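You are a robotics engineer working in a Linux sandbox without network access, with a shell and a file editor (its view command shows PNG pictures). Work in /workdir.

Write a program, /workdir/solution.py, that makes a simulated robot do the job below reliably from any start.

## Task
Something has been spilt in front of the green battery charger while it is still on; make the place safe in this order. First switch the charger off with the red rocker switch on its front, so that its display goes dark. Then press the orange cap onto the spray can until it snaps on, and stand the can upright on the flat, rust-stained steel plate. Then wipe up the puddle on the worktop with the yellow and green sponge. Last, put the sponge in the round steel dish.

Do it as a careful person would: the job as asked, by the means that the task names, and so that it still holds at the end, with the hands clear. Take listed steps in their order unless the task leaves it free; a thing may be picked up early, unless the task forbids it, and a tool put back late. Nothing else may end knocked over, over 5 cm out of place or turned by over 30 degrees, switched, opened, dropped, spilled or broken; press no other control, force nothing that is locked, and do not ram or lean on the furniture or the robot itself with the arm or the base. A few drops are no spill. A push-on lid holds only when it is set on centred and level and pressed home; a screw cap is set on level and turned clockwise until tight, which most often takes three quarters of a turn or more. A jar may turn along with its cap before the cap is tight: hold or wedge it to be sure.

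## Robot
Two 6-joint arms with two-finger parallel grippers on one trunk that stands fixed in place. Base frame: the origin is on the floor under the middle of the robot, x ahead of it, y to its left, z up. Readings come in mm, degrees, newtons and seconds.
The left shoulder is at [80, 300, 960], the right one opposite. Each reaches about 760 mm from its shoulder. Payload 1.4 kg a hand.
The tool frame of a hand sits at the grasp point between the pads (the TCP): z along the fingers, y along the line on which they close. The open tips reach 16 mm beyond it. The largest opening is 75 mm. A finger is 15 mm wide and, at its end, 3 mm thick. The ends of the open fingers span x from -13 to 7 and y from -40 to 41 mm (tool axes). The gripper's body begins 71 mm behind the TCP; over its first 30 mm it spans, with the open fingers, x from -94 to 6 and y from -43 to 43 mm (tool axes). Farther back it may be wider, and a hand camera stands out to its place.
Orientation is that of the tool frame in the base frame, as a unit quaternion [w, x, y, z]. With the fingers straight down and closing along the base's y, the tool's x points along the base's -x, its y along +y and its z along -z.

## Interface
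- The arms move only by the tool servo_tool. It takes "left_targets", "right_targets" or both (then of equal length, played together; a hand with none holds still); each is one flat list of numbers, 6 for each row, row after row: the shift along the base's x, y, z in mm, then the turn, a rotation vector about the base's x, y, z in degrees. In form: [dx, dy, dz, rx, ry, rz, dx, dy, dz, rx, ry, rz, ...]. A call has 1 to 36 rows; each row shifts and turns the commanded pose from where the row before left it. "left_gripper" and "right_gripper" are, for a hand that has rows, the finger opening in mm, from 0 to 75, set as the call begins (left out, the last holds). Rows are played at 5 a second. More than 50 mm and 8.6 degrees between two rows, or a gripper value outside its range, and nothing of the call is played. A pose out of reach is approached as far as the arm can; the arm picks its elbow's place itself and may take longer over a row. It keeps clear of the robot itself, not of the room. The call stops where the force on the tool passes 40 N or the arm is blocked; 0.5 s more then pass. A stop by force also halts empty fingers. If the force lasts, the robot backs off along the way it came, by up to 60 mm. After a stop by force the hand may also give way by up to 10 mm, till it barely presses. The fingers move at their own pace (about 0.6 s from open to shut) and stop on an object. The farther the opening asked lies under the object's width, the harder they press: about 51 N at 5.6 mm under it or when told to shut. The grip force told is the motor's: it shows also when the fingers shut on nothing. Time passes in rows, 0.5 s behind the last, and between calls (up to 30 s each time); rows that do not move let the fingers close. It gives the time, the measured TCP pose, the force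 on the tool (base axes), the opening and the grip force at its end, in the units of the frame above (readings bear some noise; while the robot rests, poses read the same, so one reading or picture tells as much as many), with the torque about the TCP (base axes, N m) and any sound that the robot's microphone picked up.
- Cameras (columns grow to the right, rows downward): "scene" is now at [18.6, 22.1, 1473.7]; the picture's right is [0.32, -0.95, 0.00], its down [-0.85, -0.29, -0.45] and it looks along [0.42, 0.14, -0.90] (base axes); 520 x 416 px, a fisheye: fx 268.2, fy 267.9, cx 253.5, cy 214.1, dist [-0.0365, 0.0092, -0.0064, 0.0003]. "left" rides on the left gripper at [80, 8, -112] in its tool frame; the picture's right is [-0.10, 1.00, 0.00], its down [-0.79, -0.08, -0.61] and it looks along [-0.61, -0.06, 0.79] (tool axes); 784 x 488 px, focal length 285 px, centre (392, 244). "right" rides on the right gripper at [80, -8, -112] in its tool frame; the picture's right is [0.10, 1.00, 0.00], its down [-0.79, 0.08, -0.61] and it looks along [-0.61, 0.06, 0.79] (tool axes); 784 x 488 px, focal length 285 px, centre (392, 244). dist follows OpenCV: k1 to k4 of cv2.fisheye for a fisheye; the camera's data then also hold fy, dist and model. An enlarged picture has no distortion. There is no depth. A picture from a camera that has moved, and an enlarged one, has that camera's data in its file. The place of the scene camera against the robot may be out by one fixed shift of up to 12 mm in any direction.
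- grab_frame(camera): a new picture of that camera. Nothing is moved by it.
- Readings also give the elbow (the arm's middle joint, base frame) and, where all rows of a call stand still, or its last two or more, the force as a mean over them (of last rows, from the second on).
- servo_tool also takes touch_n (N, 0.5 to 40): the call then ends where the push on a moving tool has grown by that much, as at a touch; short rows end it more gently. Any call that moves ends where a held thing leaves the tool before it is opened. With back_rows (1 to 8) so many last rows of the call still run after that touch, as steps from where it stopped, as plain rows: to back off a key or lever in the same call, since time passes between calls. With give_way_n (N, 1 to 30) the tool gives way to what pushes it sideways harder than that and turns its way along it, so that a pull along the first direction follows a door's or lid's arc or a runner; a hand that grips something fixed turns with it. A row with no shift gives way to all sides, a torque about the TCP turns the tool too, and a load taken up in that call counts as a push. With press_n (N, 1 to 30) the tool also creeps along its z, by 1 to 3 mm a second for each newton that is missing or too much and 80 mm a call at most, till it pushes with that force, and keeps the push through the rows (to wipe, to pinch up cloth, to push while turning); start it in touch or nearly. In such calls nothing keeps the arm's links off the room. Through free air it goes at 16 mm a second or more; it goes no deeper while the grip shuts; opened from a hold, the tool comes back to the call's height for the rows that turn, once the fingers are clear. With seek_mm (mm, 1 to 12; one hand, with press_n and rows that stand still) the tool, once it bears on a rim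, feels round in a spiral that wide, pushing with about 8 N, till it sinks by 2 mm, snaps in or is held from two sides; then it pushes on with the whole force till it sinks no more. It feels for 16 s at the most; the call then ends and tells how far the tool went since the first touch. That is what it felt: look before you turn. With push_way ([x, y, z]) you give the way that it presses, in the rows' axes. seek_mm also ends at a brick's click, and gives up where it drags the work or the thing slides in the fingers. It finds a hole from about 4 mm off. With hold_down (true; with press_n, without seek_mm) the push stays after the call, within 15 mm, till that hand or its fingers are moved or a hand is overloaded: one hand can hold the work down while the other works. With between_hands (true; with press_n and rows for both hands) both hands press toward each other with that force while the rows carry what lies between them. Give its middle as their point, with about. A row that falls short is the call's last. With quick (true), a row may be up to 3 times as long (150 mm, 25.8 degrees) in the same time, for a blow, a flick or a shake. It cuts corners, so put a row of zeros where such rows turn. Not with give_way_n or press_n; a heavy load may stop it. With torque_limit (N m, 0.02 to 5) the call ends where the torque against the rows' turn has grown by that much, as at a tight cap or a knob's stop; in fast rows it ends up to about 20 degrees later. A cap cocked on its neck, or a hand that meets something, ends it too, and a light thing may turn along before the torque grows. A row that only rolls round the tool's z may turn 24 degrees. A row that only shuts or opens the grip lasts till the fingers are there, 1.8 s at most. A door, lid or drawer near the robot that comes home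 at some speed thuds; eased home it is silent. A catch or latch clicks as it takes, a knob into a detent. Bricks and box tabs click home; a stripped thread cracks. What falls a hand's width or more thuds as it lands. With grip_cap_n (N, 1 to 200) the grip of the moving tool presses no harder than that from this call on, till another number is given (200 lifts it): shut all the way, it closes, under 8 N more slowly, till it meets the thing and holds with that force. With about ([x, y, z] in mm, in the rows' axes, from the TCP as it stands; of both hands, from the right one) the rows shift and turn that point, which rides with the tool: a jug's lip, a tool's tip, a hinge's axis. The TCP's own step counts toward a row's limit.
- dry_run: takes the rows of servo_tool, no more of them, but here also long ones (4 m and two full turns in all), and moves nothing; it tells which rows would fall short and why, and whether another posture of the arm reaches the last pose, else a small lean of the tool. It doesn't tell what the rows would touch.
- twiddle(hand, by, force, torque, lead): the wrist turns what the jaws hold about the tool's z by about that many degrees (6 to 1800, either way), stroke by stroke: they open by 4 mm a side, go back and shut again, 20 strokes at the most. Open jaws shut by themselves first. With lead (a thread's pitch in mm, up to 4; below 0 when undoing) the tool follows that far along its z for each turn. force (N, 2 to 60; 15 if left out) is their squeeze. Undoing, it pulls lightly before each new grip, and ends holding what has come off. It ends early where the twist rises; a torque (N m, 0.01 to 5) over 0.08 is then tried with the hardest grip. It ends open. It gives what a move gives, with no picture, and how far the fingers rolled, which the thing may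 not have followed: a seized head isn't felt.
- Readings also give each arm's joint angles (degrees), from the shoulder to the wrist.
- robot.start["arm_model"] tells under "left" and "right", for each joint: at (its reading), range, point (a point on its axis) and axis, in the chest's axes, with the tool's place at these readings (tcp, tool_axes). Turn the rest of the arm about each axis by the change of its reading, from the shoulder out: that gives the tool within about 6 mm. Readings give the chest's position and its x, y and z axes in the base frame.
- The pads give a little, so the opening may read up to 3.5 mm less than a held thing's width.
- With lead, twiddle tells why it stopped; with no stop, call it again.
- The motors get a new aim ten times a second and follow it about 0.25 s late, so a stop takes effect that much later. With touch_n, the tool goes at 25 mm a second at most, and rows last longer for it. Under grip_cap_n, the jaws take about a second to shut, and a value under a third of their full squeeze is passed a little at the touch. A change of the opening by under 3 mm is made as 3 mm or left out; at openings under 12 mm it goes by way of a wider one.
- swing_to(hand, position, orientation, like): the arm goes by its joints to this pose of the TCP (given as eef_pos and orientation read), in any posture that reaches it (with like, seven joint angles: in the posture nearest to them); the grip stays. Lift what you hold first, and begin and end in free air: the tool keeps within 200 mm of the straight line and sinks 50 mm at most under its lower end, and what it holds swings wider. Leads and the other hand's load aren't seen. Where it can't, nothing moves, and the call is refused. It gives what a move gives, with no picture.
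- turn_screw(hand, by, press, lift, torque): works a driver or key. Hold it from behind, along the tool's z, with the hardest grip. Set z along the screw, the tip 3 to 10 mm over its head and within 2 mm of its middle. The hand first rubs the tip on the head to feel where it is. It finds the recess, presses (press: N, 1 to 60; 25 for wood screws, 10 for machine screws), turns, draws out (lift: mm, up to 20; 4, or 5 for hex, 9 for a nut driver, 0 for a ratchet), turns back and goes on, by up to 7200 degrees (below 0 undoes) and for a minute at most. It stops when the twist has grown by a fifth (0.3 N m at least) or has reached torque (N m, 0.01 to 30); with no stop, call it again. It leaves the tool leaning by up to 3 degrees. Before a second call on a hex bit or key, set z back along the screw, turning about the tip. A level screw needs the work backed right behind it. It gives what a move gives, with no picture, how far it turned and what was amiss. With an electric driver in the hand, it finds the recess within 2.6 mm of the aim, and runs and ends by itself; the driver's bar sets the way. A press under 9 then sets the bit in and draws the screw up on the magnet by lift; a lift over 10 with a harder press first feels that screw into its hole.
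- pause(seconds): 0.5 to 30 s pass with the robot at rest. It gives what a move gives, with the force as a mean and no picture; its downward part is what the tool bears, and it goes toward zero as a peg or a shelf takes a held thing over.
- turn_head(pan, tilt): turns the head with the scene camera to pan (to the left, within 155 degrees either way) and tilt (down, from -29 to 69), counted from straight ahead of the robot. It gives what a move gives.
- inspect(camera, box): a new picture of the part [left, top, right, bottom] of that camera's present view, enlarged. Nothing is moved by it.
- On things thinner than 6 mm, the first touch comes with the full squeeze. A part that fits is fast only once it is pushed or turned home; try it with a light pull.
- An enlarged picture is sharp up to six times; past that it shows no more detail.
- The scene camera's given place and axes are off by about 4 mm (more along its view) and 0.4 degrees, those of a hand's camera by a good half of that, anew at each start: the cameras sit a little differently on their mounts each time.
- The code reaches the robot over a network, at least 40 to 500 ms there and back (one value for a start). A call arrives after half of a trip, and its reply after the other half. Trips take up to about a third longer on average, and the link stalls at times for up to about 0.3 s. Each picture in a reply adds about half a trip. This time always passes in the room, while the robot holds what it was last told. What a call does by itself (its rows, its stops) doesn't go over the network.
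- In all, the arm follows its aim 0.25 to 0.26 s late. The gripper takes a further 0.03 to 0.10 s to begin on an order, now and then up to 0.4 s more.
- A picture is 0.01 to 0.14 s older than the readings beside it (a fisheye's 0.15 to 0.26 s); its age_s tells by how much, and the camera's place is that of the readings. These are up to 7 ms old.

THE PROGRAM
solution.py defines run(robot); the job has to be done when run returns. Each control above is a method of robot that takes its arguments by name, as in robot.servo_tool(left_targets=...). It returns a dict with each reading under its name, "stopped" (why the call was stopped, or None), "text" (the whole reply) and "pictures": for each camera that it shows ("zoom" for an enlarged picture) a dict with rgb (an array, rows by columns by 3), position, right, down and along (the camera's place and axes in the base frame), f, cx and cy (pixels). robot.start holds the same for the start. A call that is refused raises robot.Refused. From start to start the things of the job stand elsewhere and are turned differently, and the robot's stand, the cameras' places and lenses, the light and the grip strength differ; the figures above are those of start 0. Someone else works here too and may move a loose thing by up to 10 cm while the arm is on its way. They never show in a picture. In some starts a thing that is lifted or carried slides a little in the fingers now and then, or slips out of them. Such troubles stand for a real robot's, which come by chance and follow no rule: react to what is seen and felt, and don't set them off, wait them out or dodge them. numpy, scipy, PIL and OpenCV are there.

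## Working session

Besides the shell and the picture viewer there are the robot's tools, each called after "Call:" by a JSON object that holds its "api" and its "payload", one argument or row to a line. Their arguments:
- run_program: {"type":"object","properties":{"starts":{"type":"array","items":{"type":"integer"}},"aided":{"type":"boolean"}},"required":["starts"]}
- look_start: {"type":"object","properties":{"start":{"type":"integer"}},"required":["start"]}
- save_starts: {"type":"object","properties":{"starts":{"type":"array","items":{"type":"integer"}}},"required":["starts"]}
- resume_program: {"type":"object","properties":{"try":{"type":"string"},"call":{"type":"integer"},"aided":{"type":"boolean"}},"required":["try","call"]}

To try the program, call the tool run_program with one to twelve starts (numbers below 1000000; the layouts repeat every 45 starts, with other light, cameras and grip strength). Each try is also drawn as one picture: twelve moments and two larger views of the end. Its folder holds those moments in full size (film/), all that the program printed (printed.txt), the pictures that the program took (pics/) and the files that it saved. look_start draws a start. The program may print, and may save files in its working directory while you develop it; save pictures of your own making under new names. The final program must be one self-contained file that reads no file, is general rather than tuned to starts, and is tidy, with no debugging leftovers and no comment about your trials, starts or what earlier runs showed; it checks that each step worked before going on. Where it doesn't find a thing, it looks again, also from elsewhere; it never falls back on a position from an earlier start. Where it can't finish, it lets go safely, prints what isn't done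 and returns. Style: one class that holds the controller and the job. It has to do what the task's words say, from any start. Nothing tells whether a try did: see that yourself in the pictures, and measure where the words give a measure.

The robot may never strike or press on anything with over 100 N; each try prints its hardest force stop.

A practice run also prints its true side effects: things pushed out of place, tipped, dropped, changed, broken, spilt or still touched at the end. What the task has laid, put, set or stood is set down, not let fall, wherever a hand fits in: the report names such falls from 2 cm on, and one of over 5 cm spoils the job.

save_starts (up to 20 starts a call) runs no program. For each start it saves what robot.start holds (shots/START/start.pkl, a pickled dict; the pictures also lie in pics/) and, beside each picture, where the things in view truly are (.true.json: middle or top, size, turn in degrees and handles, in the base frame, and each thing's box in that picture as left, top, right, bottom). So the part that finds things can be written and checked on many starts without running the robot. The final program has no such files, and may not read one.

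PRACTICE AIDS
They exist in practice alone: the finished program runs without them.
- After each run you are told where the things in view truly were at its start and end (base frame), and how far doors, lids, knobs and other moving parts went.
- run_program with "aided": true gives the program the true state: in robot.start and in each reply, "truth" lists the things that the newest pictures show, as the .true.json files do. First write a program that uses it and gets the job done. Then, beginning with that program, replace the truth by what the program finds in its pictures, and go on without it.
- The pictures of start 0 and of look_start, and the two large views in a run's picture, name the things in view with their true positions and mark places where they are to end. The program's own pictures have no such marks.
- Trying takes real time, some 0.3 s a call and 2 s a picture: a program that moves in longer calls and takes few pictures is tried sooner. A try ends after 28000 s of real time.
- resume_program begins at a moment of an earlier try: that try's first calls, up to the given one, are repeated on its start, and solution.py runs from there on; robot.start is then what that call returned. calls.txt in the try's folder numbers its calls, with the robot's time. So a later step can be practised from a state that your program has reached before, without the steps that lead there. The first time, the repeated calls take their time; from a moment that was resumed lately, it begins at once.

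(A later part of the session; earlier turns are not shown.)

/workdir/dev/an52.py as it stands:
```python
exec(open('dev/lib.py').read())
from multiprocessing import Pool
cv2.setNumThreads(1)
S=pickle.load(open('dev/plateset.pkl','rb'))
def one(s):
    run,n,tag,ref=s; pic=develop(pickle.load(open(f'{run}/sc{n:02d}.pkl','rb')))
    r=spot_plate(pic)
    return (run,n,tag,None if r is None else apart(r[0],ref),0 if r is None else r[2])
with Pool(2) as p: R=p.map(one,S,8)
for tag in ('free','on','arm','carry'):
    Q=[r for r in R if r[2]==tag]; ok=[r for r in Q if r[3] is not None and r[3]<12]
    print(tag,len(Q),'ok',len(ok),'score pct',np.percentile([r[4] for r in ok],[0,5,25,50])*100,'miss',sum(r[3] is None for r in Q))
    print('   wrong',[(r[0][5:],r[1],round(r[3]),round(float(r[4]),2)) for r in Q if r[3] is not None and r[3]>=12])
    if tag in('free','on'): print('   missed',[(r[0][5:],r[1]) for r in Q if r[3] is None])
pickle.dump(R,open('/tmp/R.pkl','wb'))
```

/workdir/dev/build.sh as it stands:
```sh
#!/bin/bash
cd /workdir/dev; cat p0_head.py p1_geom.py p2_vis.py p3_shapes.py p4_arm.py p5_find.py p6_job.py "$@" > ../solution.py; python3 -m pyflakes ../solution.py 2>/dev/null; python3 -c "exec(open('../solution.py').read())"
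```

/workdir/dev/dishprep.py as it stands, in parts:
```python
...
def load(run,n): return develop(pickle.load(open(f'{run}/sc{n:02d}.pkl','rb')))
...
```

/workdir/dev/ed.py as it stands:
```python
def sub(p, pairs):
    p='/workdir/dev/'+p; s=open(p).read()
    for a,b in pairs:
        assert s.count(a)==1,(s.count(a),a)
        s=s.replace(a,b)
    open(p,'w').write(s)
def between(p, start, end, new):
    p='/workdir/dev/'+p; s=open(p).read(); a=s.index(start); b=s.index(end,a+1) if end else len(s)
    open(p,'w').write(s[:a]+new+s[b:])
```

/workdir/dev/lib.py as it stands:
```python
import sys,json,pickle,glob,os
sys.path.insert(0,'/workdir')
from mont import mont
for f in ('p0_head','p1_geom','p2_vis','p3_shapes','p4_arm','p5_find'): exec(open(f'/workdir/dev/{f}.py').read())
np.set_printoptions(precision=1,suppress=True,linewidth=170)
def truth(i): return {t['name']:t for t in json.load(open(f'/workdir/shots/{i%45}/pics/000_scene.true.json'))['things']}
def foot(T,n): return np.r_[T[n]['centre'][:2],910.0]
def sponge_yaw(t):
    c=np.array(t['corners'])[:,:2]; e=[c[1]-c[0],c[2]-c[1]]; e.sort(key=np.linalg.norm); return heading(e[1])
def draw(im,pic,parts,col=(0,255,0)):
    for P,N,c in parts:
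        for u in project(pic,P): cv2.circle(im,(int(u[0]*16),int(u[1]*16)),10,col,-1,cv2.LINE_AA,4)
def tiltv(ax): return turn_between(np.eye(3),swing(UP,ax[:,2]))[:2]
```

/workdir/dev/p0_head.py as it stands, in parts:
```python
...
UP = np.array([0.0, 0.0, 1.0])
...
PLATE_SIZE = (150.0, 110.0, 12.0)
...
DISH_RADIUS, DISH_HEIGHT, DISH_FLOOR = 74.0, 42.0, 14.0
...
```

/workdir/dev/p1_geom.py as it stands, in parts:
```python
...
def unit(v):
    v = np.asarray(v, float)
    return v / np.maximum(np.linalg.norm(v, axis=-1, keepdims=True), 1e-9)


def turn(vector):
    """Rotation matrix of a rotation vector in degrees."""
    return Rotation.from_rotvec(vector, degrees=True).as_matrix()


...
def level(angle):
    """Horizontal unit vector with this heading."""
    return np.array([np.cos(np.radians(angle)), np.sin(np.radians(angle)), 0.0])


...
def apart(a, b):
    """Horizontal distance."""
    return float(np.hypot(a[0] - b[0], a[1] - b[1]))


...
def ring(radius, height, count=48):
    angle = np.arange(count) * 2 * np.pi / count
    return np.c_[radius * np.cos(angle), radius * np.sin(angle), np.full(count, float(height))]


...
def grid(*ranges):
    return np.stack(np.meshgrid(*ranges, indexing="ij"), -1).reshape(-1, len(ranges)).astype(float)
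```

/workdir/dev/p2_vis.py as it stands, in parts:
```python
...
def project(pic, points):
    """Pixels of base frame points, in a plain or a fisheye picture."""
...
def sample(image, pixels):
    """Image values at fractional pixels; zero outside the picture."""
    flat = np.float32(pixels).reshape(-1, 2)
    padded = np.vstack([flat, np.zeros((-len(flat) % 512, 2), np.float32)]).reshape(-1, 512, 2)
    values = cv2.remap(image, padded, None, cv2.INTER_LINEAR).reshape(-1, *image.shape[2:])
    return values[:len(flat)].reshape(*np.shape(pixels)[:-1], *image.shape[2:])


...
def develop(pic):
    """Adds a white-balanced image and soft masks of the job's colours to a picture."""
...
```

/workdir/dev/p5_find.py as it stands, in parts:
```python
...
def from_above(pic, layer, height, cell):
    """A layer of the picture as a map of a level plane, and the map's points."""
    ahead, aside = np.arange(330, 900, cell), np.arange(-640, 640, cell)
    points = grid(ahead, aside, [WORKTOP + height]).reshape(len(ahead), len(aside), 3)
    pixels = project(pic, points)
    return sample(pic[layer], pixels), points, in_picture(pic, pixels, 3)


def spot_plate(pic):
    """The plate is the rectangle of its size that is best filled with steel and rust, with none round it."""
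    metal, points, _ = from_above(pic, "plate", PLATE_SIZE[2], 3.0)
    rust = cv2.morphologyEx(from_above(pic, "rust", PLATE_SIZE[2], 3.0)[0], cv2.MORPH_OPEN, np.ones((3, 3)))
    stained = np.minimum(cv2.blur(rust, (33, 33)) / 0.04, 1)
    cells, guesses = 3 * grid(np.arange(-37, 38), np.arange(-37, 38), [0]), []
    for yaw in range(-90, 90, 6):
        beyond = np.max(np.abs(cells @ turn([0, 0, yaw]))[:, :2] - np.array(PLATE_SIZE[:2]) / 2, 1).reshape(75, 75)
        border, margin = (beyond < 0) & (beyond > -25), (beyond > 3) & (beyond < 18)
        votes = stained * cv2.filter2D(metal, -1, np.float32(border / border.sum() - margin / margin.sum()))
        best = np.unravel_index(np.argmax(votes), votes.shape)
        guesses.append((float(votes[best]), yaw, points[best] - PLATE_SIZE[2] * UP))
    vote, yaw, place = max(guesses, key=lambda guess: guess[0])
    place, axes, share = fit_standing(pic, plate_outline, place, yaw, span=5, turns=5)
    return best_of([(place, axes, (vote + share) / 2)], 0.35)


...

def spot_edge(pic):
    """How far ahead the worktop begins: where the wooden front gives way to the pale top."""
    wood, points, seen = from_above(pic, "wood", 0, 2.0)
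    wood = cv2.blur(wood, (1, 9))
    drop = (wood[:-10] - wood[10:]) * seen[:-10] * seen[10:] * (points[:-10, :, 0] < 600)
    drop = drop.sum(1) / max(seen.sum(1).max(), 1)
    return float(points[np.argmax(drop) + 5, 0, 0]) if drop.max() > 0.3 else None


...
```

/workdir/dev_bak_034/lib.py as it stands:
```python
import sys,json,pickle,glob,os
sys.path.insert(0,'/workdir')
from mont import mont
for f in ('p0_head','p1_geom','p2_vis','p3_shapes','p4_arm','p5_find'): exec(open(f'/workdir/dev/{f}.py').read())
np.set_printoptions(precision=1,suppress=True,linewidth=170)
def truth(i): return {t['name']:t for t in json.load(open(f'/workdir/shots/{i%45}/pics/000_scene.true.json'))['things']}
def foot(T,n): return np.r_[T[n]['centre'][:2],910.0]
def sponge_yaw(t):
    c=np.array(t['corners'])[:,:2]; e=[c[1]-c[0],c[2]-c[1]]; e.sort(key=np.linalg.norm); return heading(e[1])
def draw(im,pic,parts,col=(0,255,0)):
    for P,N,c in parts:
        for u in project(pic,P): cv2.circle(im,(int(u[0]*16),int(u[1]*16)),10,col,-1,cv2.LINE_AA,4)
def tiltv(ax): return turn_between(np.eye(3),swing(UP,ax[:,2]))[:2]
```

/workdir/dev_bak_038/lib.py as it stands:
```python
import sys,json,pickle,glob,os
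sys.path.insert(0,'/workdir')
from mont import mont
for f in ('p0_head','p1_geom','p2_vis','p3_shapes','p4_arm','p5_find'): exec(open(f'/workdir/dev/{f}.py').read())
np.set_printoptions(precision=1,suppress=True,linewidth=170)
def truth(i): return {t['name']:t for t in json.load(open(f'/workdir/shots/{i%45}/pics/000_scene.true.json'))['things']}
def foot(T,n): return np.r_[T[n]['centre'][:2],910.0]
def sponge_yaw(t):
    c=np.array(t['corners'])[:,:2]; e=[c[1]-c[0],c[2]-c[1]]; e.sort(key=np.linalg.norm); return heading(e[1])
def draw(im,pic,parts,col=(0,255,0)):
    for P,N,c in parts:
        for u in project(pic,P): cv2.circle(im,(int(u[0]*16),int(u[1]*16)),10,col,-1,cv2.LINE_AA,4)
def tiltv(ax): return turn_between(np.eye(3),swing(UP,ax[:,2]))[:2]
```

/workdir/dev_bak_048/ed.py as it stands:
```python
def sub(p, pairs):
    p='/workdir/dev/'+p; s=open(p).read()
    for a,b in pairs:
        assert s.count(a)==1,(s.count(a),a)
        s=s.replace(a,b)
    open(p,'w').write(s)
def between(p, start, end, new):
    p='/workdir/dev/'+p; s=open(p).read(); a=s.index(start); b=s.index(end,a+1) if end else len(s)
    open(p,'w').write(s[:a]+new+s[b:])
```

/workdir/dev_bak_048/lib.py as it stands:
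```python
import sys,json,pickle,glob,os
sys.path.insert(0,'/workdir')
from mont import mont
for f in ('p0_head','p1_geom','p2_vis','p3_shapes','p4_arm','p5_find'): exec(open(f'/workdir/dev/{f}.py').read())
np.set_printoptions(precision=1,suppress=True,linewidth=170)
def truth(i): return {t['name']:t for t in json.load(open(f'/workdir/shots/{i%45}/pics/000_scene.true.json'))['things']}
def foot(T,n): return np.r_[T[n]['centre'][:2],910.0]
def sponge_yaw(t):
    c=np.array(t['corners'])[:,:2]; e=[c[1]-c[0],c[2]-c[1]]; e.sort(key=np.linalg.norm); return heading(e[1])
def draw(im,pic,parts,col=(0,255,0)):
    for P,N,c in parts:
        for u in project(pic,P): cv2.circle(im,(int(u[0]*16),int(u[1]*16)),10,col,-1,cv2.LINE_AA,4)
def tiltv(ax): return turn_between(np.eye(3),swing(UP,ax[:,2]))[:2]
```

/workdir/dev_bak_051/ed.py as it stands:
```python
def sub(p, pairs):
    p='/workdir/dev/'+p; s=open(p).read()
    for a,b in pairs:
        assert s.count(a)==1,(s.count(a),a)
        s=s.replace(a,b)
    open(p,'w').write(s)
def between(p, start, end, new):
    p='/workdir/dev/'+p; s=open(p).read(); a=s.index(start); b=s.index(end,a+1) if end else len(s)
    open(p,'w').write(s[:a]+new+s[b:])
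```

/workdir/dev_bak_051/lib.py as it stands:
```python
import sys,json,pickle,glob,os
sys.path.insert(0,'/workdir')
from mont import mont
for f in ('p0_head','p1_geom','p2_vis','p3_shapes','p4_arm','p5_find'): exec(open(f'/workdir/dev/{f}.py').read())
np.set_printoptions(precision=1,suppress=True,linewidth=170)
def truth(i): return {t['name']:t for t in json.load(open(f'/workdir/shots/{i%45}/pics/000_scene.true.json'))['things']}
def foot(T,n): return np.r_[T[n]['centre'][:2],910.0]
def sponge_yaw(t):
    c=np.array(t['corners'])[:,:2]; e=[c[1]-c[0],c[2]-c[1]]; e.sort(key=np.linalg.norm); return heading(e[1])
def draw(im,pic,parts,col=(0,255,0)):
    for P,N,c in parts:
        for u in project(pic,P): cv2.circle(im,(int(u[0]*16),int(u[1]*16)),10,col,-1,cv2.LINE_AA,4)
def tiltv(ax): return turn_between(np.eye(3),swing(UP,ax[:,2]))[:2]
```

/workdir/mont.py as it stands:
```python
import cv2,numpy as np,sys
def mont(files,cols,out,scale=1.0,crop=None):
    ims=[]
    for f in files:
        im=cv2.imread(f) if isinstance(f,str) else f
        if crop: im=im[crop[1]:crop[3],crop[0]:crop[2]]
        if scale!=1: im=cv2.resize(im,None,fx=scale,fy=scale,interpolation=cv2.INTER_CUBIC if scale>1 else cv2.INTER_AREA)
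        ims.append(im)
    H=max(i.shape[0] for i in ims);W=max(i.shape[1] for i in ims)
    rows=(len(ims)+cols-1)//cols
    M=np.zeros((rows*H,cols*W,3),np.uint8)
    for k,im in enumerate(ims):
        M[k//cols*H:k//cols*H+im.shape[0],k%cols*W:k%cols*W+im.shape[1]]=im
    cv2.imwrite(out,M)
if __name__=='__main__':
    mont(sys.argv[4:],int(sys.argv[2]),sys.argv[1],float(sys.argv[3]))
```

View /workdir/m1.png

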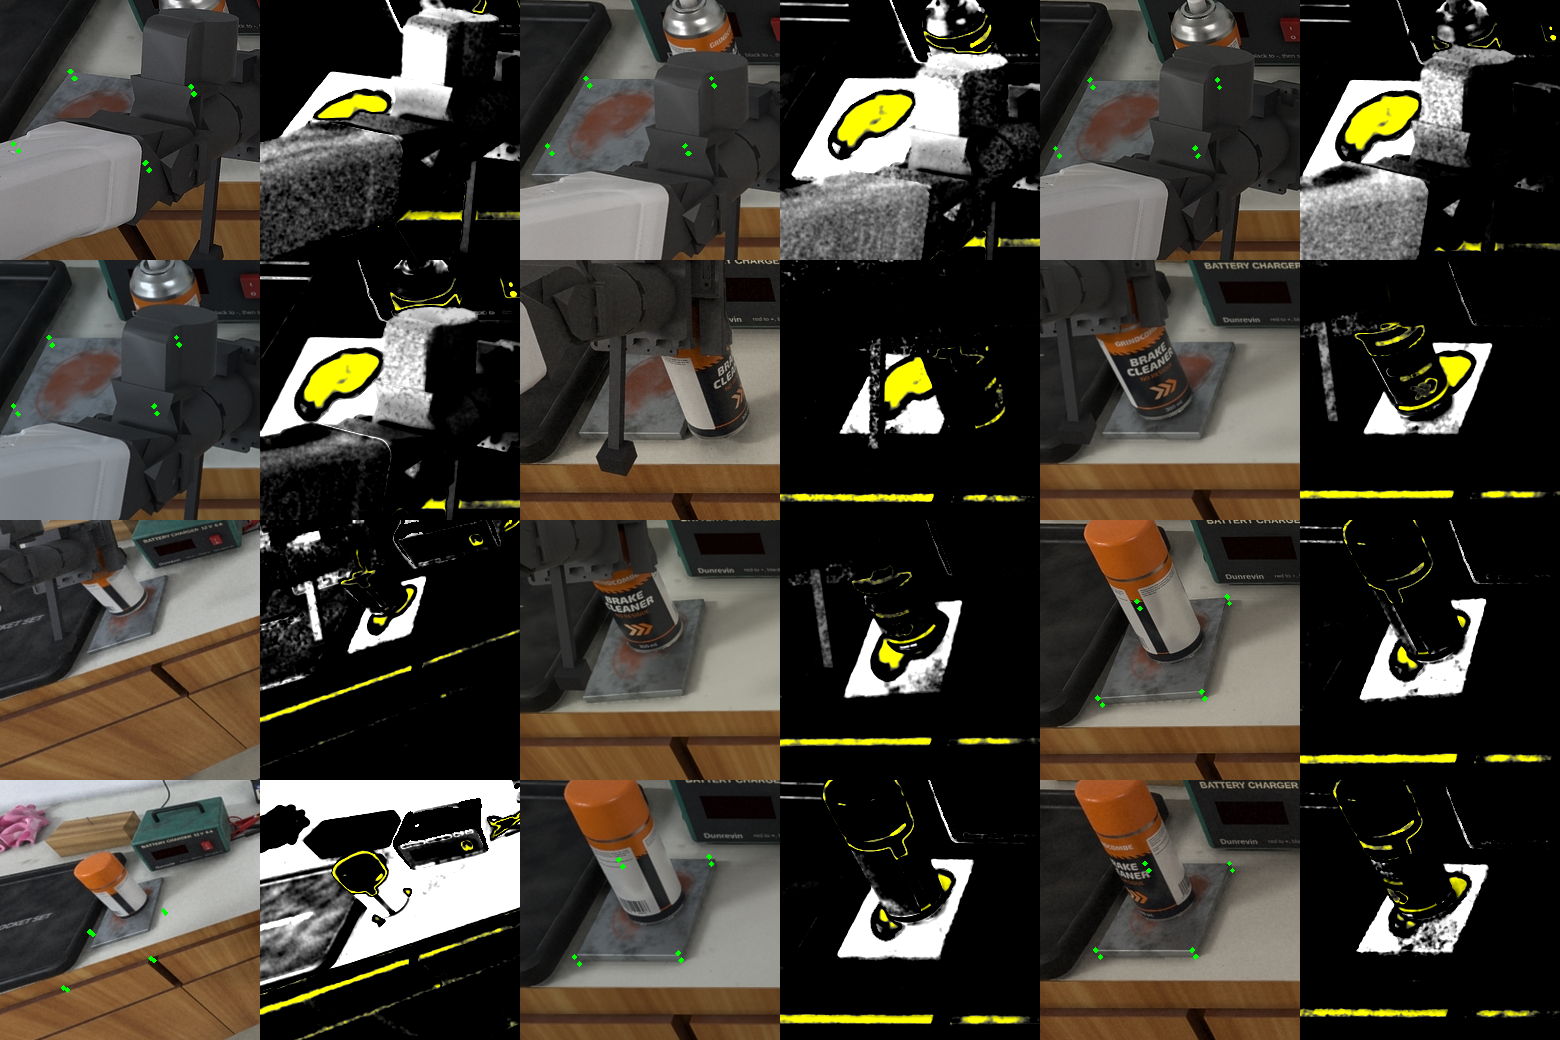

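```bash
cd /workdir && python3 - <<'E'
exec(open('dev/ed.py').read())
sub('p5_find.py',[('''    rust = cv2.morphologyEx(from_above(pic, "rust", PLATE_SIZE[2], 3.0)[0], cv2.MORPH_OPEN, np.ones((3, 3)))
    stained = np.minimum(cv2.blur(rust, (33, 33)) / 0.04, 1)
''','''    rust = cv2.morphologyEx(from_above(pic, "rust", PLATE_SIZE[2], 3.0)[0], cv2.MORPH_OPEN, np.ones((3, 3)))
    behind_edge = points[..., 0] - (spot_edge(pic) or 0)
    stained = np.minimum(cv2.blur(rust * (behind_edge > 0), (33, 33)) / 0.012, 1) * (behind_edge > 45)
''')])
E
time python3 dev/an52.py
```

```text
free 79 ok 79 score pct [43.2 64.4 71.8 76.6] miss 0
   wrong []
   missed []
on 78 ok 77 score pct [46.7 51.7 57.5 65. ] miss 1
   wrong []
   missed [('051_start171', 51)]
arm 579 ok 247 score pct [35.  36.3 43.  51.5] miss 314
   wrong [('036_start118', 15, 28, 0.42), ('036_start119', 17, 29, 0.36), ('037_start29', 26, 28, 0.4), ('037_start40', 20, 28, 0.45), ('038_start131', 34, 13, 0.38), ('044_start2073', 15, 28, 0.45), ('044_start2073', 21, 29, 0.45), ('044_start2098', 13, 62, 0.41), ('045_start138', 15, 33, 0.45), ('045_start138', 21, 33, 0.47), ('045_start143', 15, 27, 0.42), ('050_start150', 15, 29, 0.42), ('050_start152', 17, 76, 0.36), ('051_start162', 15, 29, 0.49), ('051_start162', 21, 30, 0.45), ('051_start163', 15, 28, 0.41), ('051_start172', 15, 28, 0.38), ('051_start172', 34, 13, 0.48)]
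carry 160 ok 155 score pct [36.3 45.4 57.4 65.5] miss 5
   wrong []
real	1m30.664s
user	2m51.887s
sys	0m6.166s
```

```bash
cd /workdir && cat > dev/an54.py <<'E'
exec(open('dev/lib.py').read())
S=[]
for run in sorted(glob.glob('runs/0[345][0-9]_start*')):
    for f in glob.glob(run+'/held*.pkl'):
        pic,place,axes,things,c=pickle.load(open(f,'rb'))
        if c.endswith('/stow_sponge'): S.append(f)
print(len(S)); pickle.dump(S,open('dev/hoverset.pkl','wb'))
ims=[]
for f in S[::max(len(S)//16,1)][:16]:
    pic,place,axes,things,c=pickle.load(open(f,'rb')); d=things['dish'][0]
    im=pic['rgb'][...,::-1].copy()
    for r,h,col in ((74,42,(0,0,255)),(65.5,10,(0,255,0))):
        for u in project(pic,d+ring(r,h,60)): 
            if abs(u).max()<3000: cv2.circle(im,(int(u[0]),int(u[1])),2,col,-1)
    print(f,pic['position']-d,pic['f'])
    ims.append(cv2.resize(im[::-1,::-1],(400,250)))
cv2.imwrite('m1.png',np.vstack([np.hstack(ims[i:i+4]) for i in range(0,16,4)]))
E
python3 dev/an54.py
```

```text
120
runs/032_start24/held52.pkl [-135.8   -9.7   87.7] 346.4
runs/032_start35/held58.pkl [-142.4  -11.4   89. ] 357.1
runs/033_start36/held57.pkl [-136.2  -12.2   88.9] 338.0
runs/033_start47/held56.pkl [-149.     9.1   86.2] 350.8
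runs/034_start104/held57.pkl [-134.4   19.6   84. ] 337.2
runs/034_start111/held58.pkl [-153.8   -1.2   83.4] 347.3
runs/036_start114/held68.pkl [-136.9   -9.9   81.5] 338.0
runs/036_start121/held69.pkl [-135.8    8.4   87.1] 340.5
runs/037_start20/held83.pkl [-135.7  -13.    83.3] 338.0
runs/038_start128/held76.pkl [-134.7   10.7   89.3] 337.2
runs/038_start135/held76.pkl [-136.8   -6.    84.3] 335.5
runs/044_start2044/held76.pkl [-134.9   24.    86.8] 336.4
runs/044_start58/held76.pkl [-135.8   -3.9   80.1] 338.0
runs/045_start145/held86.pkl [-135.7   12.3   92.9] 343.8
runs/050_start152/held95.pkl [-135.5  -13.2   87.2] 338.8
runs/050_start159/held77.pkl [-135.8  -14.7   88. ] 331.5
```

View /workdir/m1.png

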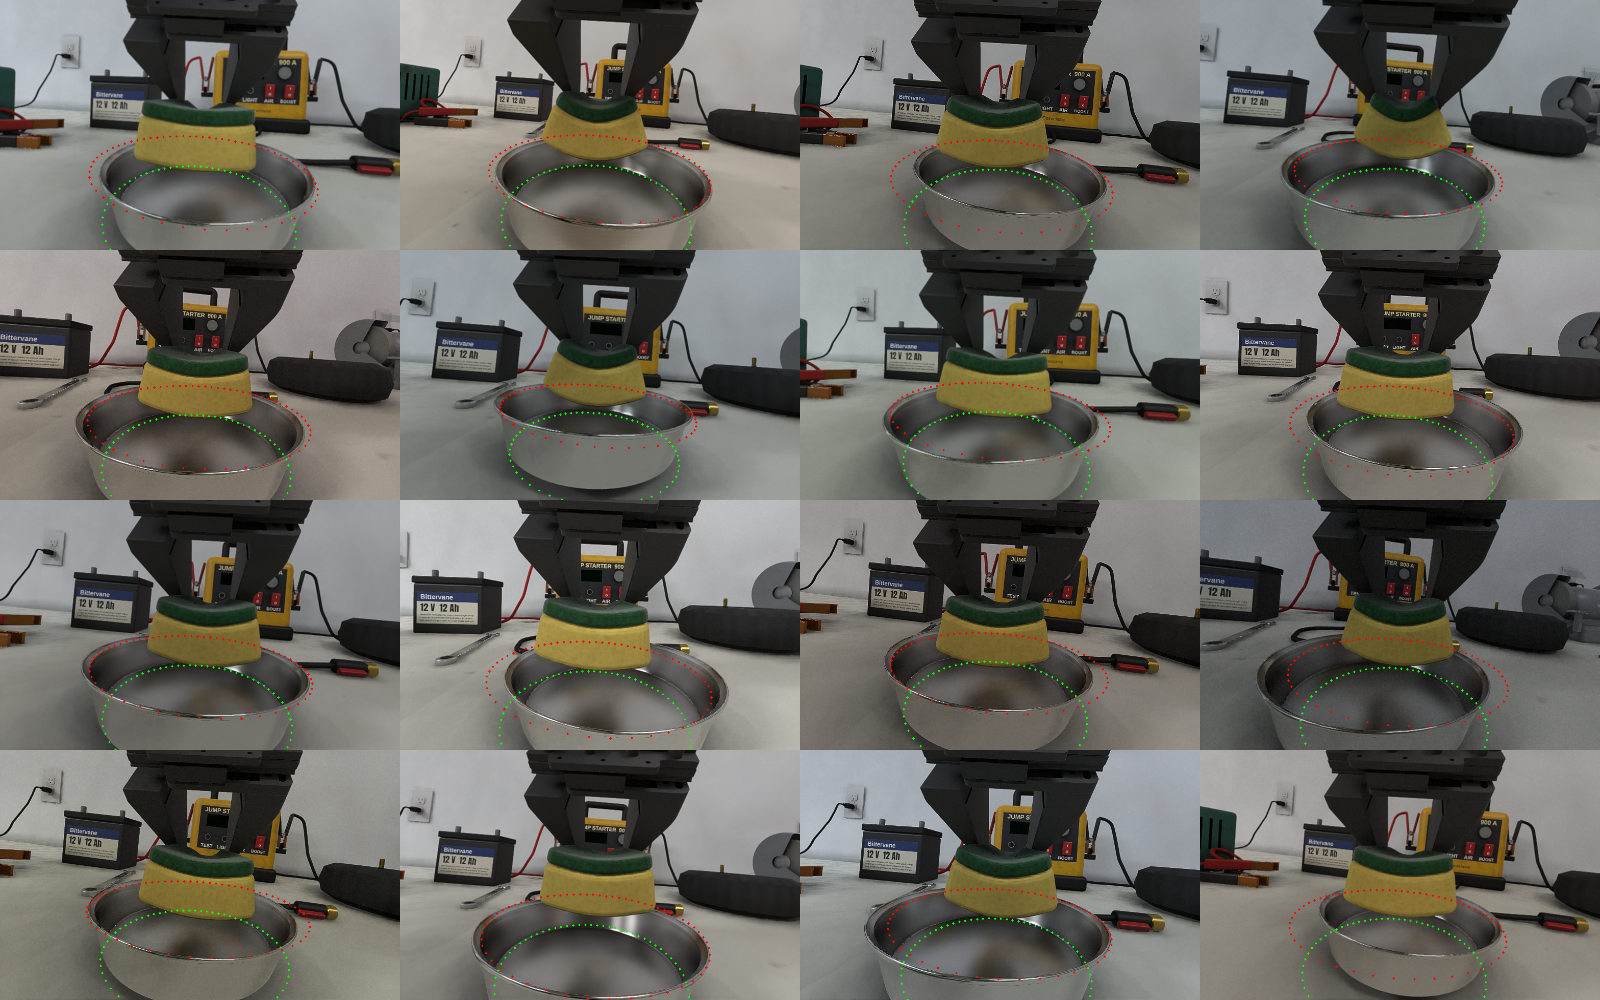

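```bash
cd /workdir && cat > dev/an55.py <<'E'
exec(open('dev/lib.py').read())
from multiprocessing import Pool
cv2.setNumThreads(1)
def find_rim(pic, place):
    """The shift from a place with which the dish's rim best lies along edges in a picture from near, and how well."""
    brightness = np.log(pic["value"] + 0.05)
    slope = cv2.Sobel(brightness, cv2.CV_32F, 1, 0) / 8 + 1j * cv2.Sobel(brightness, cv2.CV_32F, 0, 1) / 8
    edges = np.minimum(np.abs(slope) / SAT, 1) * np.exp(2j * np.angle(slope)) * (cv2.dilate(pic["sponge"], np.ones((9, 9))) < 0.5)
    edges = cv2.GaussianBlur(np.float32(np.dstack([edges.real, edges.imag])), (0, 0), BL)
    shifts = grid(np.arange(-24, 25, 2), np.arange(-24, 25, 2), np.arange(-14, 15, 2))
    pixels = project(pic, place + shifts[:, None] + ring(DISH_RADIUS, DISH_HEIGHT, 60))
    along = unit(np.roll(pixels, 1, 1) - np.roll(pixels, -1, 1))
    found = sample(edges, pixels)
    votes = -np.mean(found[..., 0] * (along[..., 0] ** 2 - along[..., 1] ** 2) + 2 * found[..., 1] * along.prod(-1), 1)
    return shifts[np.argmax(votes)], votes.max()
SAT=float(sys.argv[1]); BL=float(sys.argv[2])
S=pickle.load(open('dev/hoverset.pkl','rb'))
def one(f):
    pic,place,axes,things,c=pickle.load(open(f,'rb')); d=things['dish'][0]; pic=develop(pic)
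    s,v=find_rim(pic,d); rng=np.random.default_rng(len(f)+sum(map(ord,f)))
    neg=[]
    for k in range(3):
        off=rng.uniform(40,100)*level(rng.uniform(0,360)); s2,v2=find_rim(pic,d+s*[1,1,0]+off); neg.append((v2,np.linalg.norm(off),np.linalg.norm((off+s2)[:2])))
    return f,s,v,neg
with Pool(2) as p: R=p.map(one,S,4)
pickle.dump(R,open('/tmp/R2.pkl','wb'))
v=np.array([r[2] for r in R]); print('pos pct',np.percentile(v,[0,1,2,5,25,50])*100)
n=np.array([x for r in R for x in r[3]]); n=n[n[:,2]>12]; print('neg pct',np.percentile(n[:,0],[50,90,95,99,100])*100)
s=np.array([r[1] for r in R]); print('shift mean',s.mean(0),'sd',s.std(0),'max',np.abs(s).max(0))
print([(r[0][5:],r[1].tolist(),round(float(r[2]),2)) for r in sorted(R,key=lambda r:r[2])[:5]])
E
time python3 dev/an55.py 0.03 1.5; python3 dev/an55.py 0.06 1.5
```

```text
pos pct [18.6 26.5 28.3 34.2 41.2 45.1]
neg pct [23.7 29.2 31.1 38.  42.1]
shift mean [ 1.9  1.  -1.9] sd [6.  4.8 4. ] max [24. 16. 14.]
[('051_start168/held85.pkl', [-24.0, -16.0, -14.0], 0.19), ('032_start31/held52.pkl', [18.0, -16.0, 14.0], 0.26), ('038_start129/held76.pkl', [-6.0, -8.0, -6.0], 0.28), ('038_start132/held76.pkl', [14.0, 0.0, -10.0], 0.3), ('032_start33/held58.pkl', [2.0, -10.0, -14.0], 0.3)]
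pos pct [15.7 22.6 23.8 29.8 36.9 40.3]
neg pct [20.4 25.4 26.8 33.4 38. ]
shift mean [ 1.9  0.9 -1.9] sd [5.8 4.8 4. ] max [24. 16. 14.]
[('051_start168/held85.pkl', [-24.0, -16.0, -14.0], 0.16), ('032_start31/held52.pkl', [16.0, -16.0, 14.0], 0.23), ('038_start129/held76.pkl', [-8.0, -10.0, -4.0], 0.23), ('038_start132/held76.pkl', [14.0, 0.0, -10.0], 0.25), ('032_start33/held58.pkl', [-2.0, -10.0, -12.0], 0.25)]
real	0m22.730s
user	0m40.436s
sys	0m3.686s
```

```bash
cd /workdir && cat > dev/an56.py <<'E'
exec(open('dev/lib.py').read())
R=sorted(pickle.load(open('/tmp/R2.pkl','rb')),key=lambda r:r[2])
ims=[]
for f,s,v,neg in R[1:7]+R[40:43]:
    pic,place,axes,things,c=pickle.load(open(f,'rb')); d=things['dish'][0]+s
    im=pic['rgb'][...,::-1].copy()
    for r,h,col in ((74,42,(0,0,255)),(65.5,10,(0,255,0))):
        for u in project(pic,d+ring(r,h,60)): 
            if abs(u).max()<3000: cv2.circle(im,(int(u[0]),int(u[1])),1,col,-1)
    print(f,s,v)
    ims.append(im[::-1,::-1][170:,100:660])
cv2.imwrite('m1.png',np.vstack([np.hstack([cv2.resize(i,(560,318)) for i in ims[i:i+3]]) for i in range(0,9,3)]))
E
python3 dev/an56.py
```

```text
runs/032_start31/held52.pkl [ 16. -16.  14.] 0.2256506444611294
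runs/038_start129/held76.pkl [ -8. -10.  -4.] 0.2288326476523255
runs/038_start132/held76.pkl [ 14.   0. -10.] 0.2517678711187117
runs/032_start33/held58.pkl [ -2. -10. -12.] 0.2520646240275956
runs/038_start128/held76.pkl [  2. -10.   0.] 0.29044835935449304
runs/044_start58/held76.pkl [ 8.  2. -6.] 0.2987643256900015
runs/036_start122/held68.pkl [ 6.  2. -6.] 0.3812269525709275
runs/038_start131/held85.pkl [ 6.  0. -2.] 0.3812775380174915
runs/051_start169/held76.pkl [ 0. -2.  0.] 0.3815199352986846
```

View /workdir/m1.png

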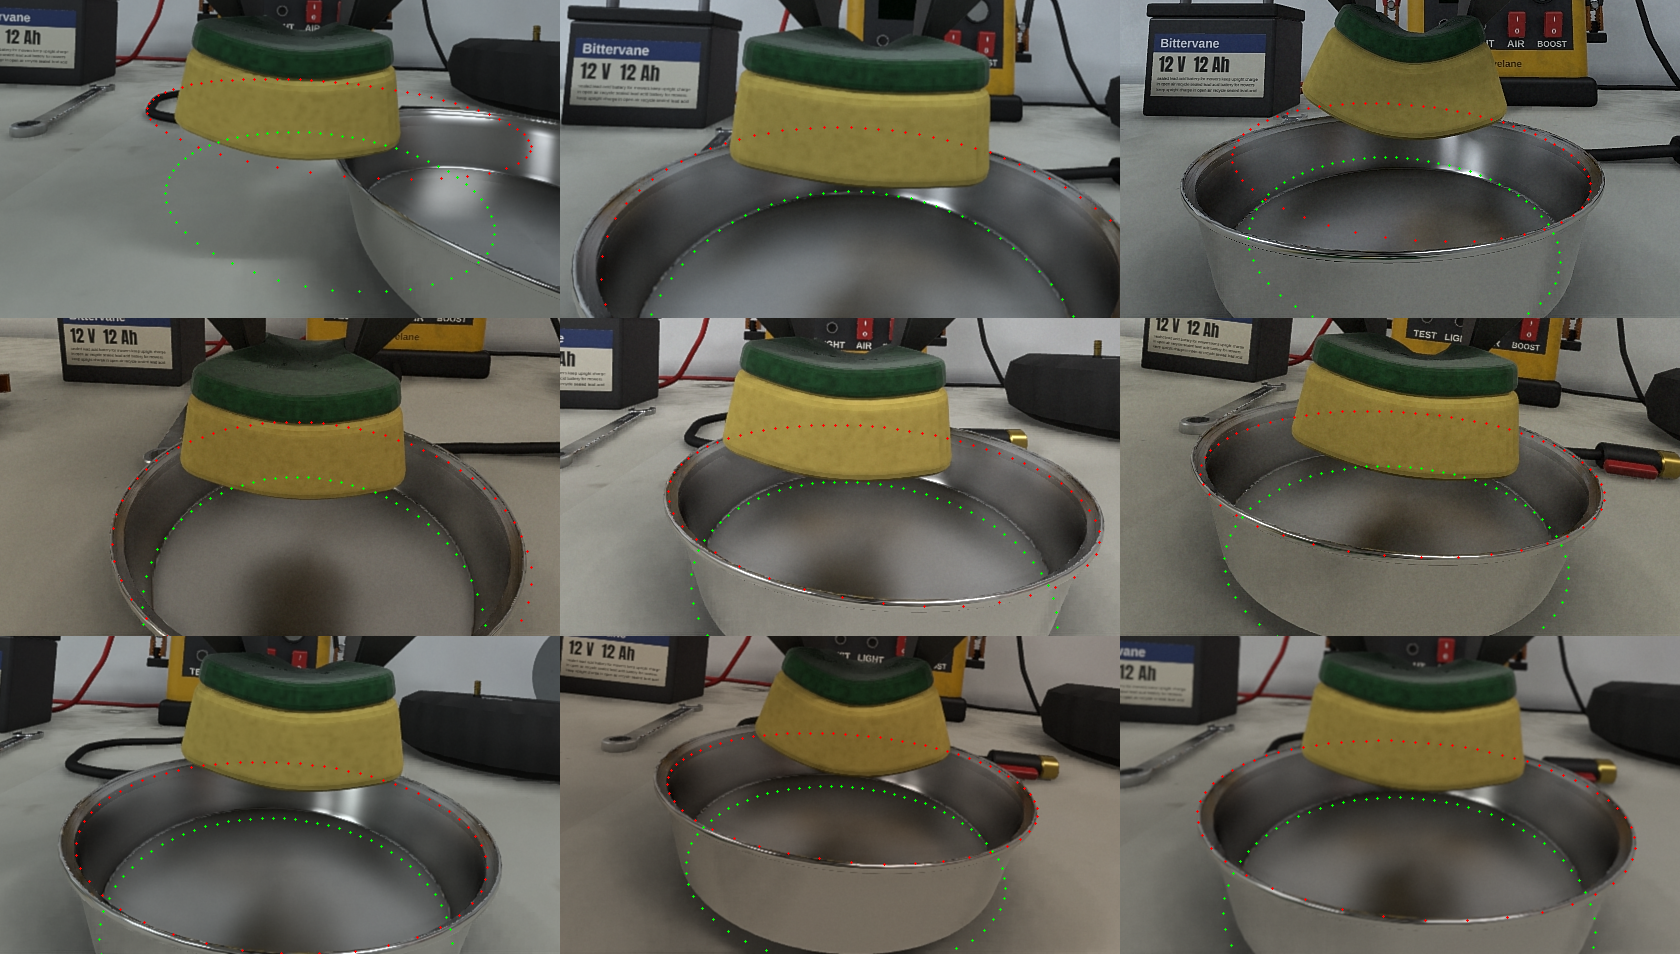

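```bash
cd /workdir && cat > dev/an57.py <<'E'
exec(open('dev/lib.py').read())
from scipy.optimize import minimize
def edges_of(pic,blur,sat=0.04):
    brightness = np.log(pic["value"] + 0.05)
    slope = cv2.Sobel(brightness, cv2.CV_32F, 1, 0) / 8 + 1j * cv2.Sobel(brightness, cv2.CV_32F, 0, 1) / 8
    edges = np.minimum(np.abs(slope) / sat, 1) * np.exp(2j * np.angle(slope)) * (cv2.dilate(pic["sponge"], np.ones((9, 9))) < 0.5)
    return cv2.GaussianBlur(np.float32(np.dstack([edges.real, edges.imag])), (0, 0), blur)
def votes_of(pic,edges,places,r,h,far=False):
    R=ring(r,h,72); pixels = project(pic, places[:, None] + R)
    along = unit(np.roll(pixels, 1, 1) - np.roll(pixels, -1, 1)); found = sample(edges, pixels)
    v=-(found[..., 0] * (along[..., 0] ** 2 - along[..., 1] ** 2) + 2 * found[..., 1] * along.prod(-1))
    if far: v=v*(unit(R*[1,1,0])@unit(pic['along']*[1,1,0])>0.1)
    return v.mean(1)
S=pickle.load(open('dev/hoverset.pkl','rb'))[5::4]
rs=np.arange(56,80,0.5); hs=np.arange(0,48,0.5); acc=np.zeros((2,len(rs),len(hs)))
for f in S:
    pic,place,axes,things,c=pickle.load(open(f,'rb')); d=things['dish'][0]; pic=develop(pic)
    for blur,st,n in ((5,3,8),(2.5,1,4),(1.2,0.4,4)):
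        e=edges_of(pic,blur); P=d+grid(*[np.arange(-n,n+1)*st]*3)
        v=votes_of(pic,e,P,74.5,41)+votes_of(pic,e,P,64,13.5,True); d=P[np.argmax(v)]
    for k in (0,1):
        for i,r in enumerate(rs): acc[k,i]+=votes_of(pic,e,d+hs[:,None]*UP,r,0,k==1)/len(S)
    print(f[5:20],d-things['dish'][0],round(float(v.max()),2))
im=np.hstack([cv2.resize(np.uint8(np.clip(a.T[::-1]/a.max(),0,1)*255),None,fx=8,fy=8,interpolation=0) for a in acc]); cv2.imwrite('m1.png',im)
for k in (0,1):
    for sl in (hs<25,hs>25):
        a=acc[k][:,sl]; i,j=np.unravel_index(np.argmax(a),a.shape); print(k,rs[i],hs[sl][j],a[i,j])
E
python3 dev/an57.py
```

```text
032_start33/hel [  0.4  -9.  -12. ] 0.42
032_start43/hel [ 6.6  0.4 -1.8] 0.82
033_start35/hel [16.8 -9.2  0.2] 0.68
033_start42/hel [ 6.8  3.  -7.8] 0.81
033_start47/hel [-2.8  6.4  1. ] 0.85
034_start101/he [3.4 2.2 1.6] 0.71
034_start105/he [1.  7.4 3.6] 0.55
034_start109/he [1.6 6.4 1.4] 0.64
035_start112/he [ 1.2 -3.  -3.6] 0.79
035_start36/hel [22.4 -4.4 -5.4] 0.66
036_start117/he [ 6.4  2.6 -4. ] 0.87
036_start121/he [ 6. -7.  0.] 0.62
036_start125/he [-1.8  2.4 -4.8] 0.87
037_start26/hel [ 0.4  3.8 -1.8] 0.72
037_start9/held [-1.4  3.4  1.4] 0.68
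038_start130/he [ 11.4 -10.8  -3.8] 0.75
038_start134/he [ 0.6 -3.4  6. ] 0.67
044_start127/he [ 1.8 -2.8  1.2] 0.62
044_start2044/h [-1.4 13.4  1.4] 0.67
044_start2098/h [ 1.  1. -1.] 0.65
045_start138/he [-1.4  6.   3.4] 0.71
045_start142/he [ 5.4  2.  -2.4] 0.64
045_start147/he [ 4.8  4.  -5.8] 0.49
050_start151/he [ 5.4 -3.8 -4. ] 0.77
050_start155/he [0.6 4.4 2.4] 0.65
050_start159/he [22.2 -7.4 -1.2] 0.58
051_start163/he [ 2.6  2.4 -0.8] 0.7
051_start167/he [0.  4.2 0. ] 0.66
051_start171/he [ 5.4  2.6 -5.4] 0.78
0 65.0 12.5 0.28018308603047665
0 74.5 41.0 0.4872233182111947
1 64.0 13.0 0.20528718940994653
1 76.5 40.5 0.12023230067455346
```

View /workdir/m1.png

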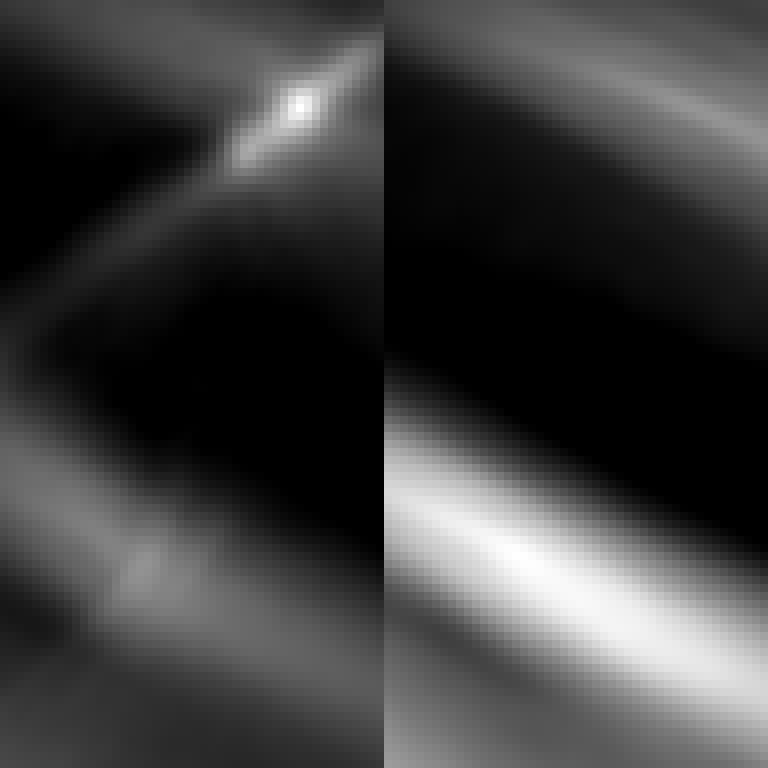

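```bash
cd /workdir && python3 - <<'E'
exec(open('dev/ed.py').read())
sub('p5_find.py',[('''def spot_edge(pic):''','''def fit_dish(pic, place):
    """The dish's place near a guess, in a picture from close by, and how well its circles lie along edges there."""
    brightness = np.log(pic["value"] + 0.05)
    slope = cv2.Sobel(brightness, cv2.CV_32F, 1, 0) + 1j * cv2.Sobel(brightness, cv2.CV_32F, 0, 1)
    edges = np.minimum(np.abs(slope) / 0.3, 1) * np.exp(2j * np.angle(slope)) * (cv2.blur(pic["sponge"], (9, 9)) < 0.1)
    floor = ring(DISH_RADIUS - 10, DISH_FLOOR, 60)
    points = np.vstack([ring(DISH_RADIUS, DISH_HEIGHT, 60), floor[floor[:, :2] @ pic["along"][:2] > 0]])
    for blur, steps in ((5, np.arange(-24, 25, 3)), (2.5, np.arange(-4, 5)), (1.2, np.linspace(-1.6, 1.6, 9))):
        places = place + grid(steps, steps, steps[np.abs(steps) < 16])
        pixels, ahead = (project(pic, places[:, None] + points @ turn([0, 0, angle])) for angle in (0, 1))
        found = sample(cv2.GaussianBlur(np.float32(np.dstack([edges.real, edges.imag])), (0, 0), blur), pixels)
        votes = -np.mean((found @ [1, 1j] * (unit(ahead - pixels) @ [1, -1j]) ** 2).real, 1)
        place = places[np.argmax(votes)]
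    return place, np.eye(3), float(votes.max())


def spot_edge(pic):''')])
E
cat > dev/an55.py <<'E'
exec(open('dev/lib.py').read())
from multiprocessing import Pool
cv2.setNumThreads(1)
S=pickle.load(open('dev/hoverset.pkl','rb'))
def one(f):
    pic,place,axes,things,c=pickle.load(open(f,'rb')); d=things['dish'][0]; pic=develop(pic)
    p,_,v=fit_dish(pic,d); rng=np.random.default_rng(len(f)+sum(map(ord,f)))
    neg=[]
    for k in range(4):
        off=rng.uniform(25,100)*level(rng.uniform(0,360)); p2,_,v2=fit_dish(pic,d+(p-d)*[1,1,0]+off); neg.append((v2,np.linalg.norm(off),apart(p2,p),apart(p2,d+(p-d)*[1,1,0]+off)))
    return f,p-d,v,neg
with Pool(2) as p: R=p.map(one,S,4)
pickle.dump(R,open('/tmp/R2.pkl','wb'))
v=np.array([r[2] for r in R]); print('pos pct',np.percentile(v,[0,1,2,5,25,50])*100)
n=np.array([x for r in R for x in r[3]]); n=n[n[:,2]>10]; print(len(n),'neg pct',np.percentile(n[:,0],[50,90,95,99,100])*100); print(n[np.argsort(-n[:,0])[:10]]*[100,1,1,1])
s=np.array([r[1] for r in R]); print('shift mean',s.mean(0),'sd',s.std(0),'max',np.abs(s).max(0))
print([(r[0][5:],r[1].round().tolist(),round(float(r[2]),2)) for r in sorted(R,key=lambda r:r[2])[:9]])
print([(r[0][5:],r[1].round().tolist(),round(float(r[2]),2)) for r in R if np.hypot(*r[1][:2])>14])
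E
time python3 dev/an55.py
```

```text
pos pct [22.1 29.5 30.4 31.7 41.9 46.9]
401 neg pct [23.1 32.6 35.3 39.3 43.3]
[[ 43.3  50.4  15.9  35.3]
 [ 43.3  42.3  13.1  30.1]
 [ 41.7  85.1 123.3  41.3]
 [ 40.2  54.6  16.5  38.9]
 [ 39.3  81.1 100.8  20. ]
 [ 39.   41.4  12.5  29. ]
 [ 38.5  45.5  15.9  29.7]
 [ 38.5  51.2  20.3  33.2]
 [ 37.7  99.7 134.5  36. ]
 [ 37.5  90.1 117.3  32.5]]
shift mean [ 1.7  1.  -2. ] sd [6.6 5.5 4.4] max [29.6 21.  19. ]
[('032_start31/held52.pkl', [-2.0, -21.0, 16.0], 0.22), ('044_start58/held76.pkl', [9.0, 2.0, -6.0], 0.29), ('032_start33/held58.pkl', [2.0, -10.0, -13.0], 0.3), ('051_start168/held85.pkl', [-30.0, -18.0, -19.0], 0.31), ('051_start173/held76.pkl', [2.0, -8.0, 2.0], 0.31), ('032_start51/held59.pkl', [5.0, -1.0, 1.0], 0.31), ('044_start57/held76.pkl', [4.0, 9.0, -7.0], 0.32), ('034_start103/held55.pkl', [1.0, 5.0, -6.0], 0.34), ('038_start135/held76.pkl', [5.0, 6.0, -2.0], 0.34)]
[('032_start31/held52.pkl', [-2.0, -21.0, 16.0], 0.22), ('033_start35/held69.pkl', [15.0, -9.0, -1.0], 0.45), ('033_start36/held57.pkl', [21.0, -5.0, -6.0], 0.47), ('034_start110/held65.pkl', [20.0, -0.0, 0.0], 0.35), ('035_start35/held77.pkl', [24.0, -7.0, -7.0], 0.57), ('035_start36/held66.pkl', [21.0, -5.0, -6.0], 0.46), ('038_start129/held76.pkl', [-11.0, -10.0, -6.0], 0.4), ('038_start130/held76.pkl', [13.0, -10.0, -6.0], 0.52), ('038_start132/held76.pkl', [-15.0, -7.0, -7.0], 0.37), ('050_start150/held76.pkl', [8.0, 18.0, 6.0], 0.35), ('050_start159/held77.pkl', [21.0, -7.0, -2.0], 0.39), ('051_start168/held85.pkl', [-30.0, -18.0, -19.0], 0.31)]
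real	0m29.827s
user	0m53.387s
sys	0m4.430s
```

```bash
cd /workdir && cat > dev/an58.py <<'E'
exec(open('dev/lib.py').read())
from multiprocessing import Pool
cv2.setNumThreads(1)
MODE=sys.argv[1]; SAT=float(sys.argv[2])
def fit_dish(pic, place):
    brightness = np.log(pic["value"] + 0.05)
    if 'h' in MODE: brightness=brightness-cv2.GaussianBlur(brightness,(0,0),3)
    slope = cv2.Sobel(brightness, cv2.CV_32F, 1, 0) + 1j * cv2.Sobel(brightness, cv2.CV_32F, 0, 1)
    edges = np.minimum(np.abs(slope) / SAT, 1) * np.exp(2j * np.angle(slope)) * (cv2.blur(pic["sponge"], (9, 9)) < 0.1)
    floor = ring(DISH_RADIUS - 10, DISH_FLOOR, 60)
    points = np.vstack([ring(DISH_RADIUS, DISH_HEIGHT, 60), floor[floor[:, :2] @ pic["along"][:2] > 0]])
    for blur, steps in ((4, np.arange(-24, 25, 2)), (2.5, np.arange(-3, 4)), (1.2, np.linspace(-1.6, 1.6, 9))):
        places = place + grid(steps, steps, steps[np.abs(steps) < 16])
        pixels, ahead = (project(pic, places[:, None] + points @ turn([0, 0, angle])) for angle in (0, 1))
        found = sample(cv2.GaussianBlur(np.float32(np.dstack([edges.real, edges.imag])), (0, 0), blur), pixels)
        way=(ahead - pixels) @ [1, -1j]
        v=-(found @ [1, 1j] * way**2/np.abs(way)**2).real
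        if 'w' in MODE: w=np.abs(way)**0.7; votes=(v*w).sum(1)/w.sum(1)
        else: votes=v.mean(1)
        place = places[np.argmax(votes)]
    return place, np.eye(3), float(votes.max())
S=[f for f in pickle.load(open('dev/hoverset.pkl','rb')) if '032_start31' not in f and '051_start168' not in f]
def one(f):
    pic,place,axes,things,c=pickle.load(open(f,'rb')); d=things['dish'][0]; pic=develop(pic)
    p,_,v=fit_dish(pic,d); rng=np.random.default_rng(len(f)+sum(map(ord,f)))
    neg=[]
    for k in range(3):
        off=rng.uniform(25,100)*level(rng.uniform(0,360)); p2,_,v2=fit_dish(pic,d+(p-d)*[1,1,0]+off); neg.append((v2,np.linalg.norm(off),apart(p2,p),apart(p2,d+(p-d)*[1,1,0]+off)))
    return f,p-d,v,neg
with Pool(2) as p: R=p.map(one,S,4)
pickle.dump(R,open('/tmp/R2.pkl','wb'))
v=np.array([r[2] for r in R]); print(MODE,SAT,'pos pct',np.percentile(v,[0,1,2,5,25,50])*100)
n=np.array([x for r in R for x in r[3]]); n=n[(n[:,2]>10)&(n[:,3]<25)]; print(len(n),'neg pct',np.percentile(n[:,0],[50,90,95,99,100])*100)
s=np.array([r[1] for r in R]); print('shift mean',s.mean(0),'sd',s.std(0),'max',np.abs(s).max(0))
E
for a in "n 0.3" "w 0.3" "wh 0.15" "h 0.15"; do python3 dev/an58.py $a; done
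```

```text
n 0.3 pos pct [29.3 30.5 31.2 33.5 42.2 46.9]
42 neg pct [20.5 25.1 28.5 33.4 33.6]
shift mean [ 1.8  1.3 -2. ] sd [6.  4.6 3.7] max [23.8 13.6 16. ]
w 0.3 pos pct [31.2 31.3 32.2 33.  43.9 49.5]
40 neg pct [22.2 27.6 28.7 32.1 33. ]
shift mean [ 2.1  1.3 -2.1] sd [5.9 4.4 3.7] max [23.8 13.4 16. ]
wh 0.15 pos pct [33.7 34.2 35.  38.6 48.6 52.6]
28 neg pct [22.  31.5 33.3 34.6 34.8]
shift mean [ 2.9  1.1 -2.7] sd [5.2 4.3 3.9] max [21.6 13.  16.6]
h 0.15 pos pct [34.7 35.1 35.3 36.9 46.  49.6]
42 neg pct [20.1 24.8 31.6 33.2 33.7]
shift mean [ 2.4  1.  -2.6] sd [5.7 4.6 3.6] max [21.6 13.2 13.4]
```

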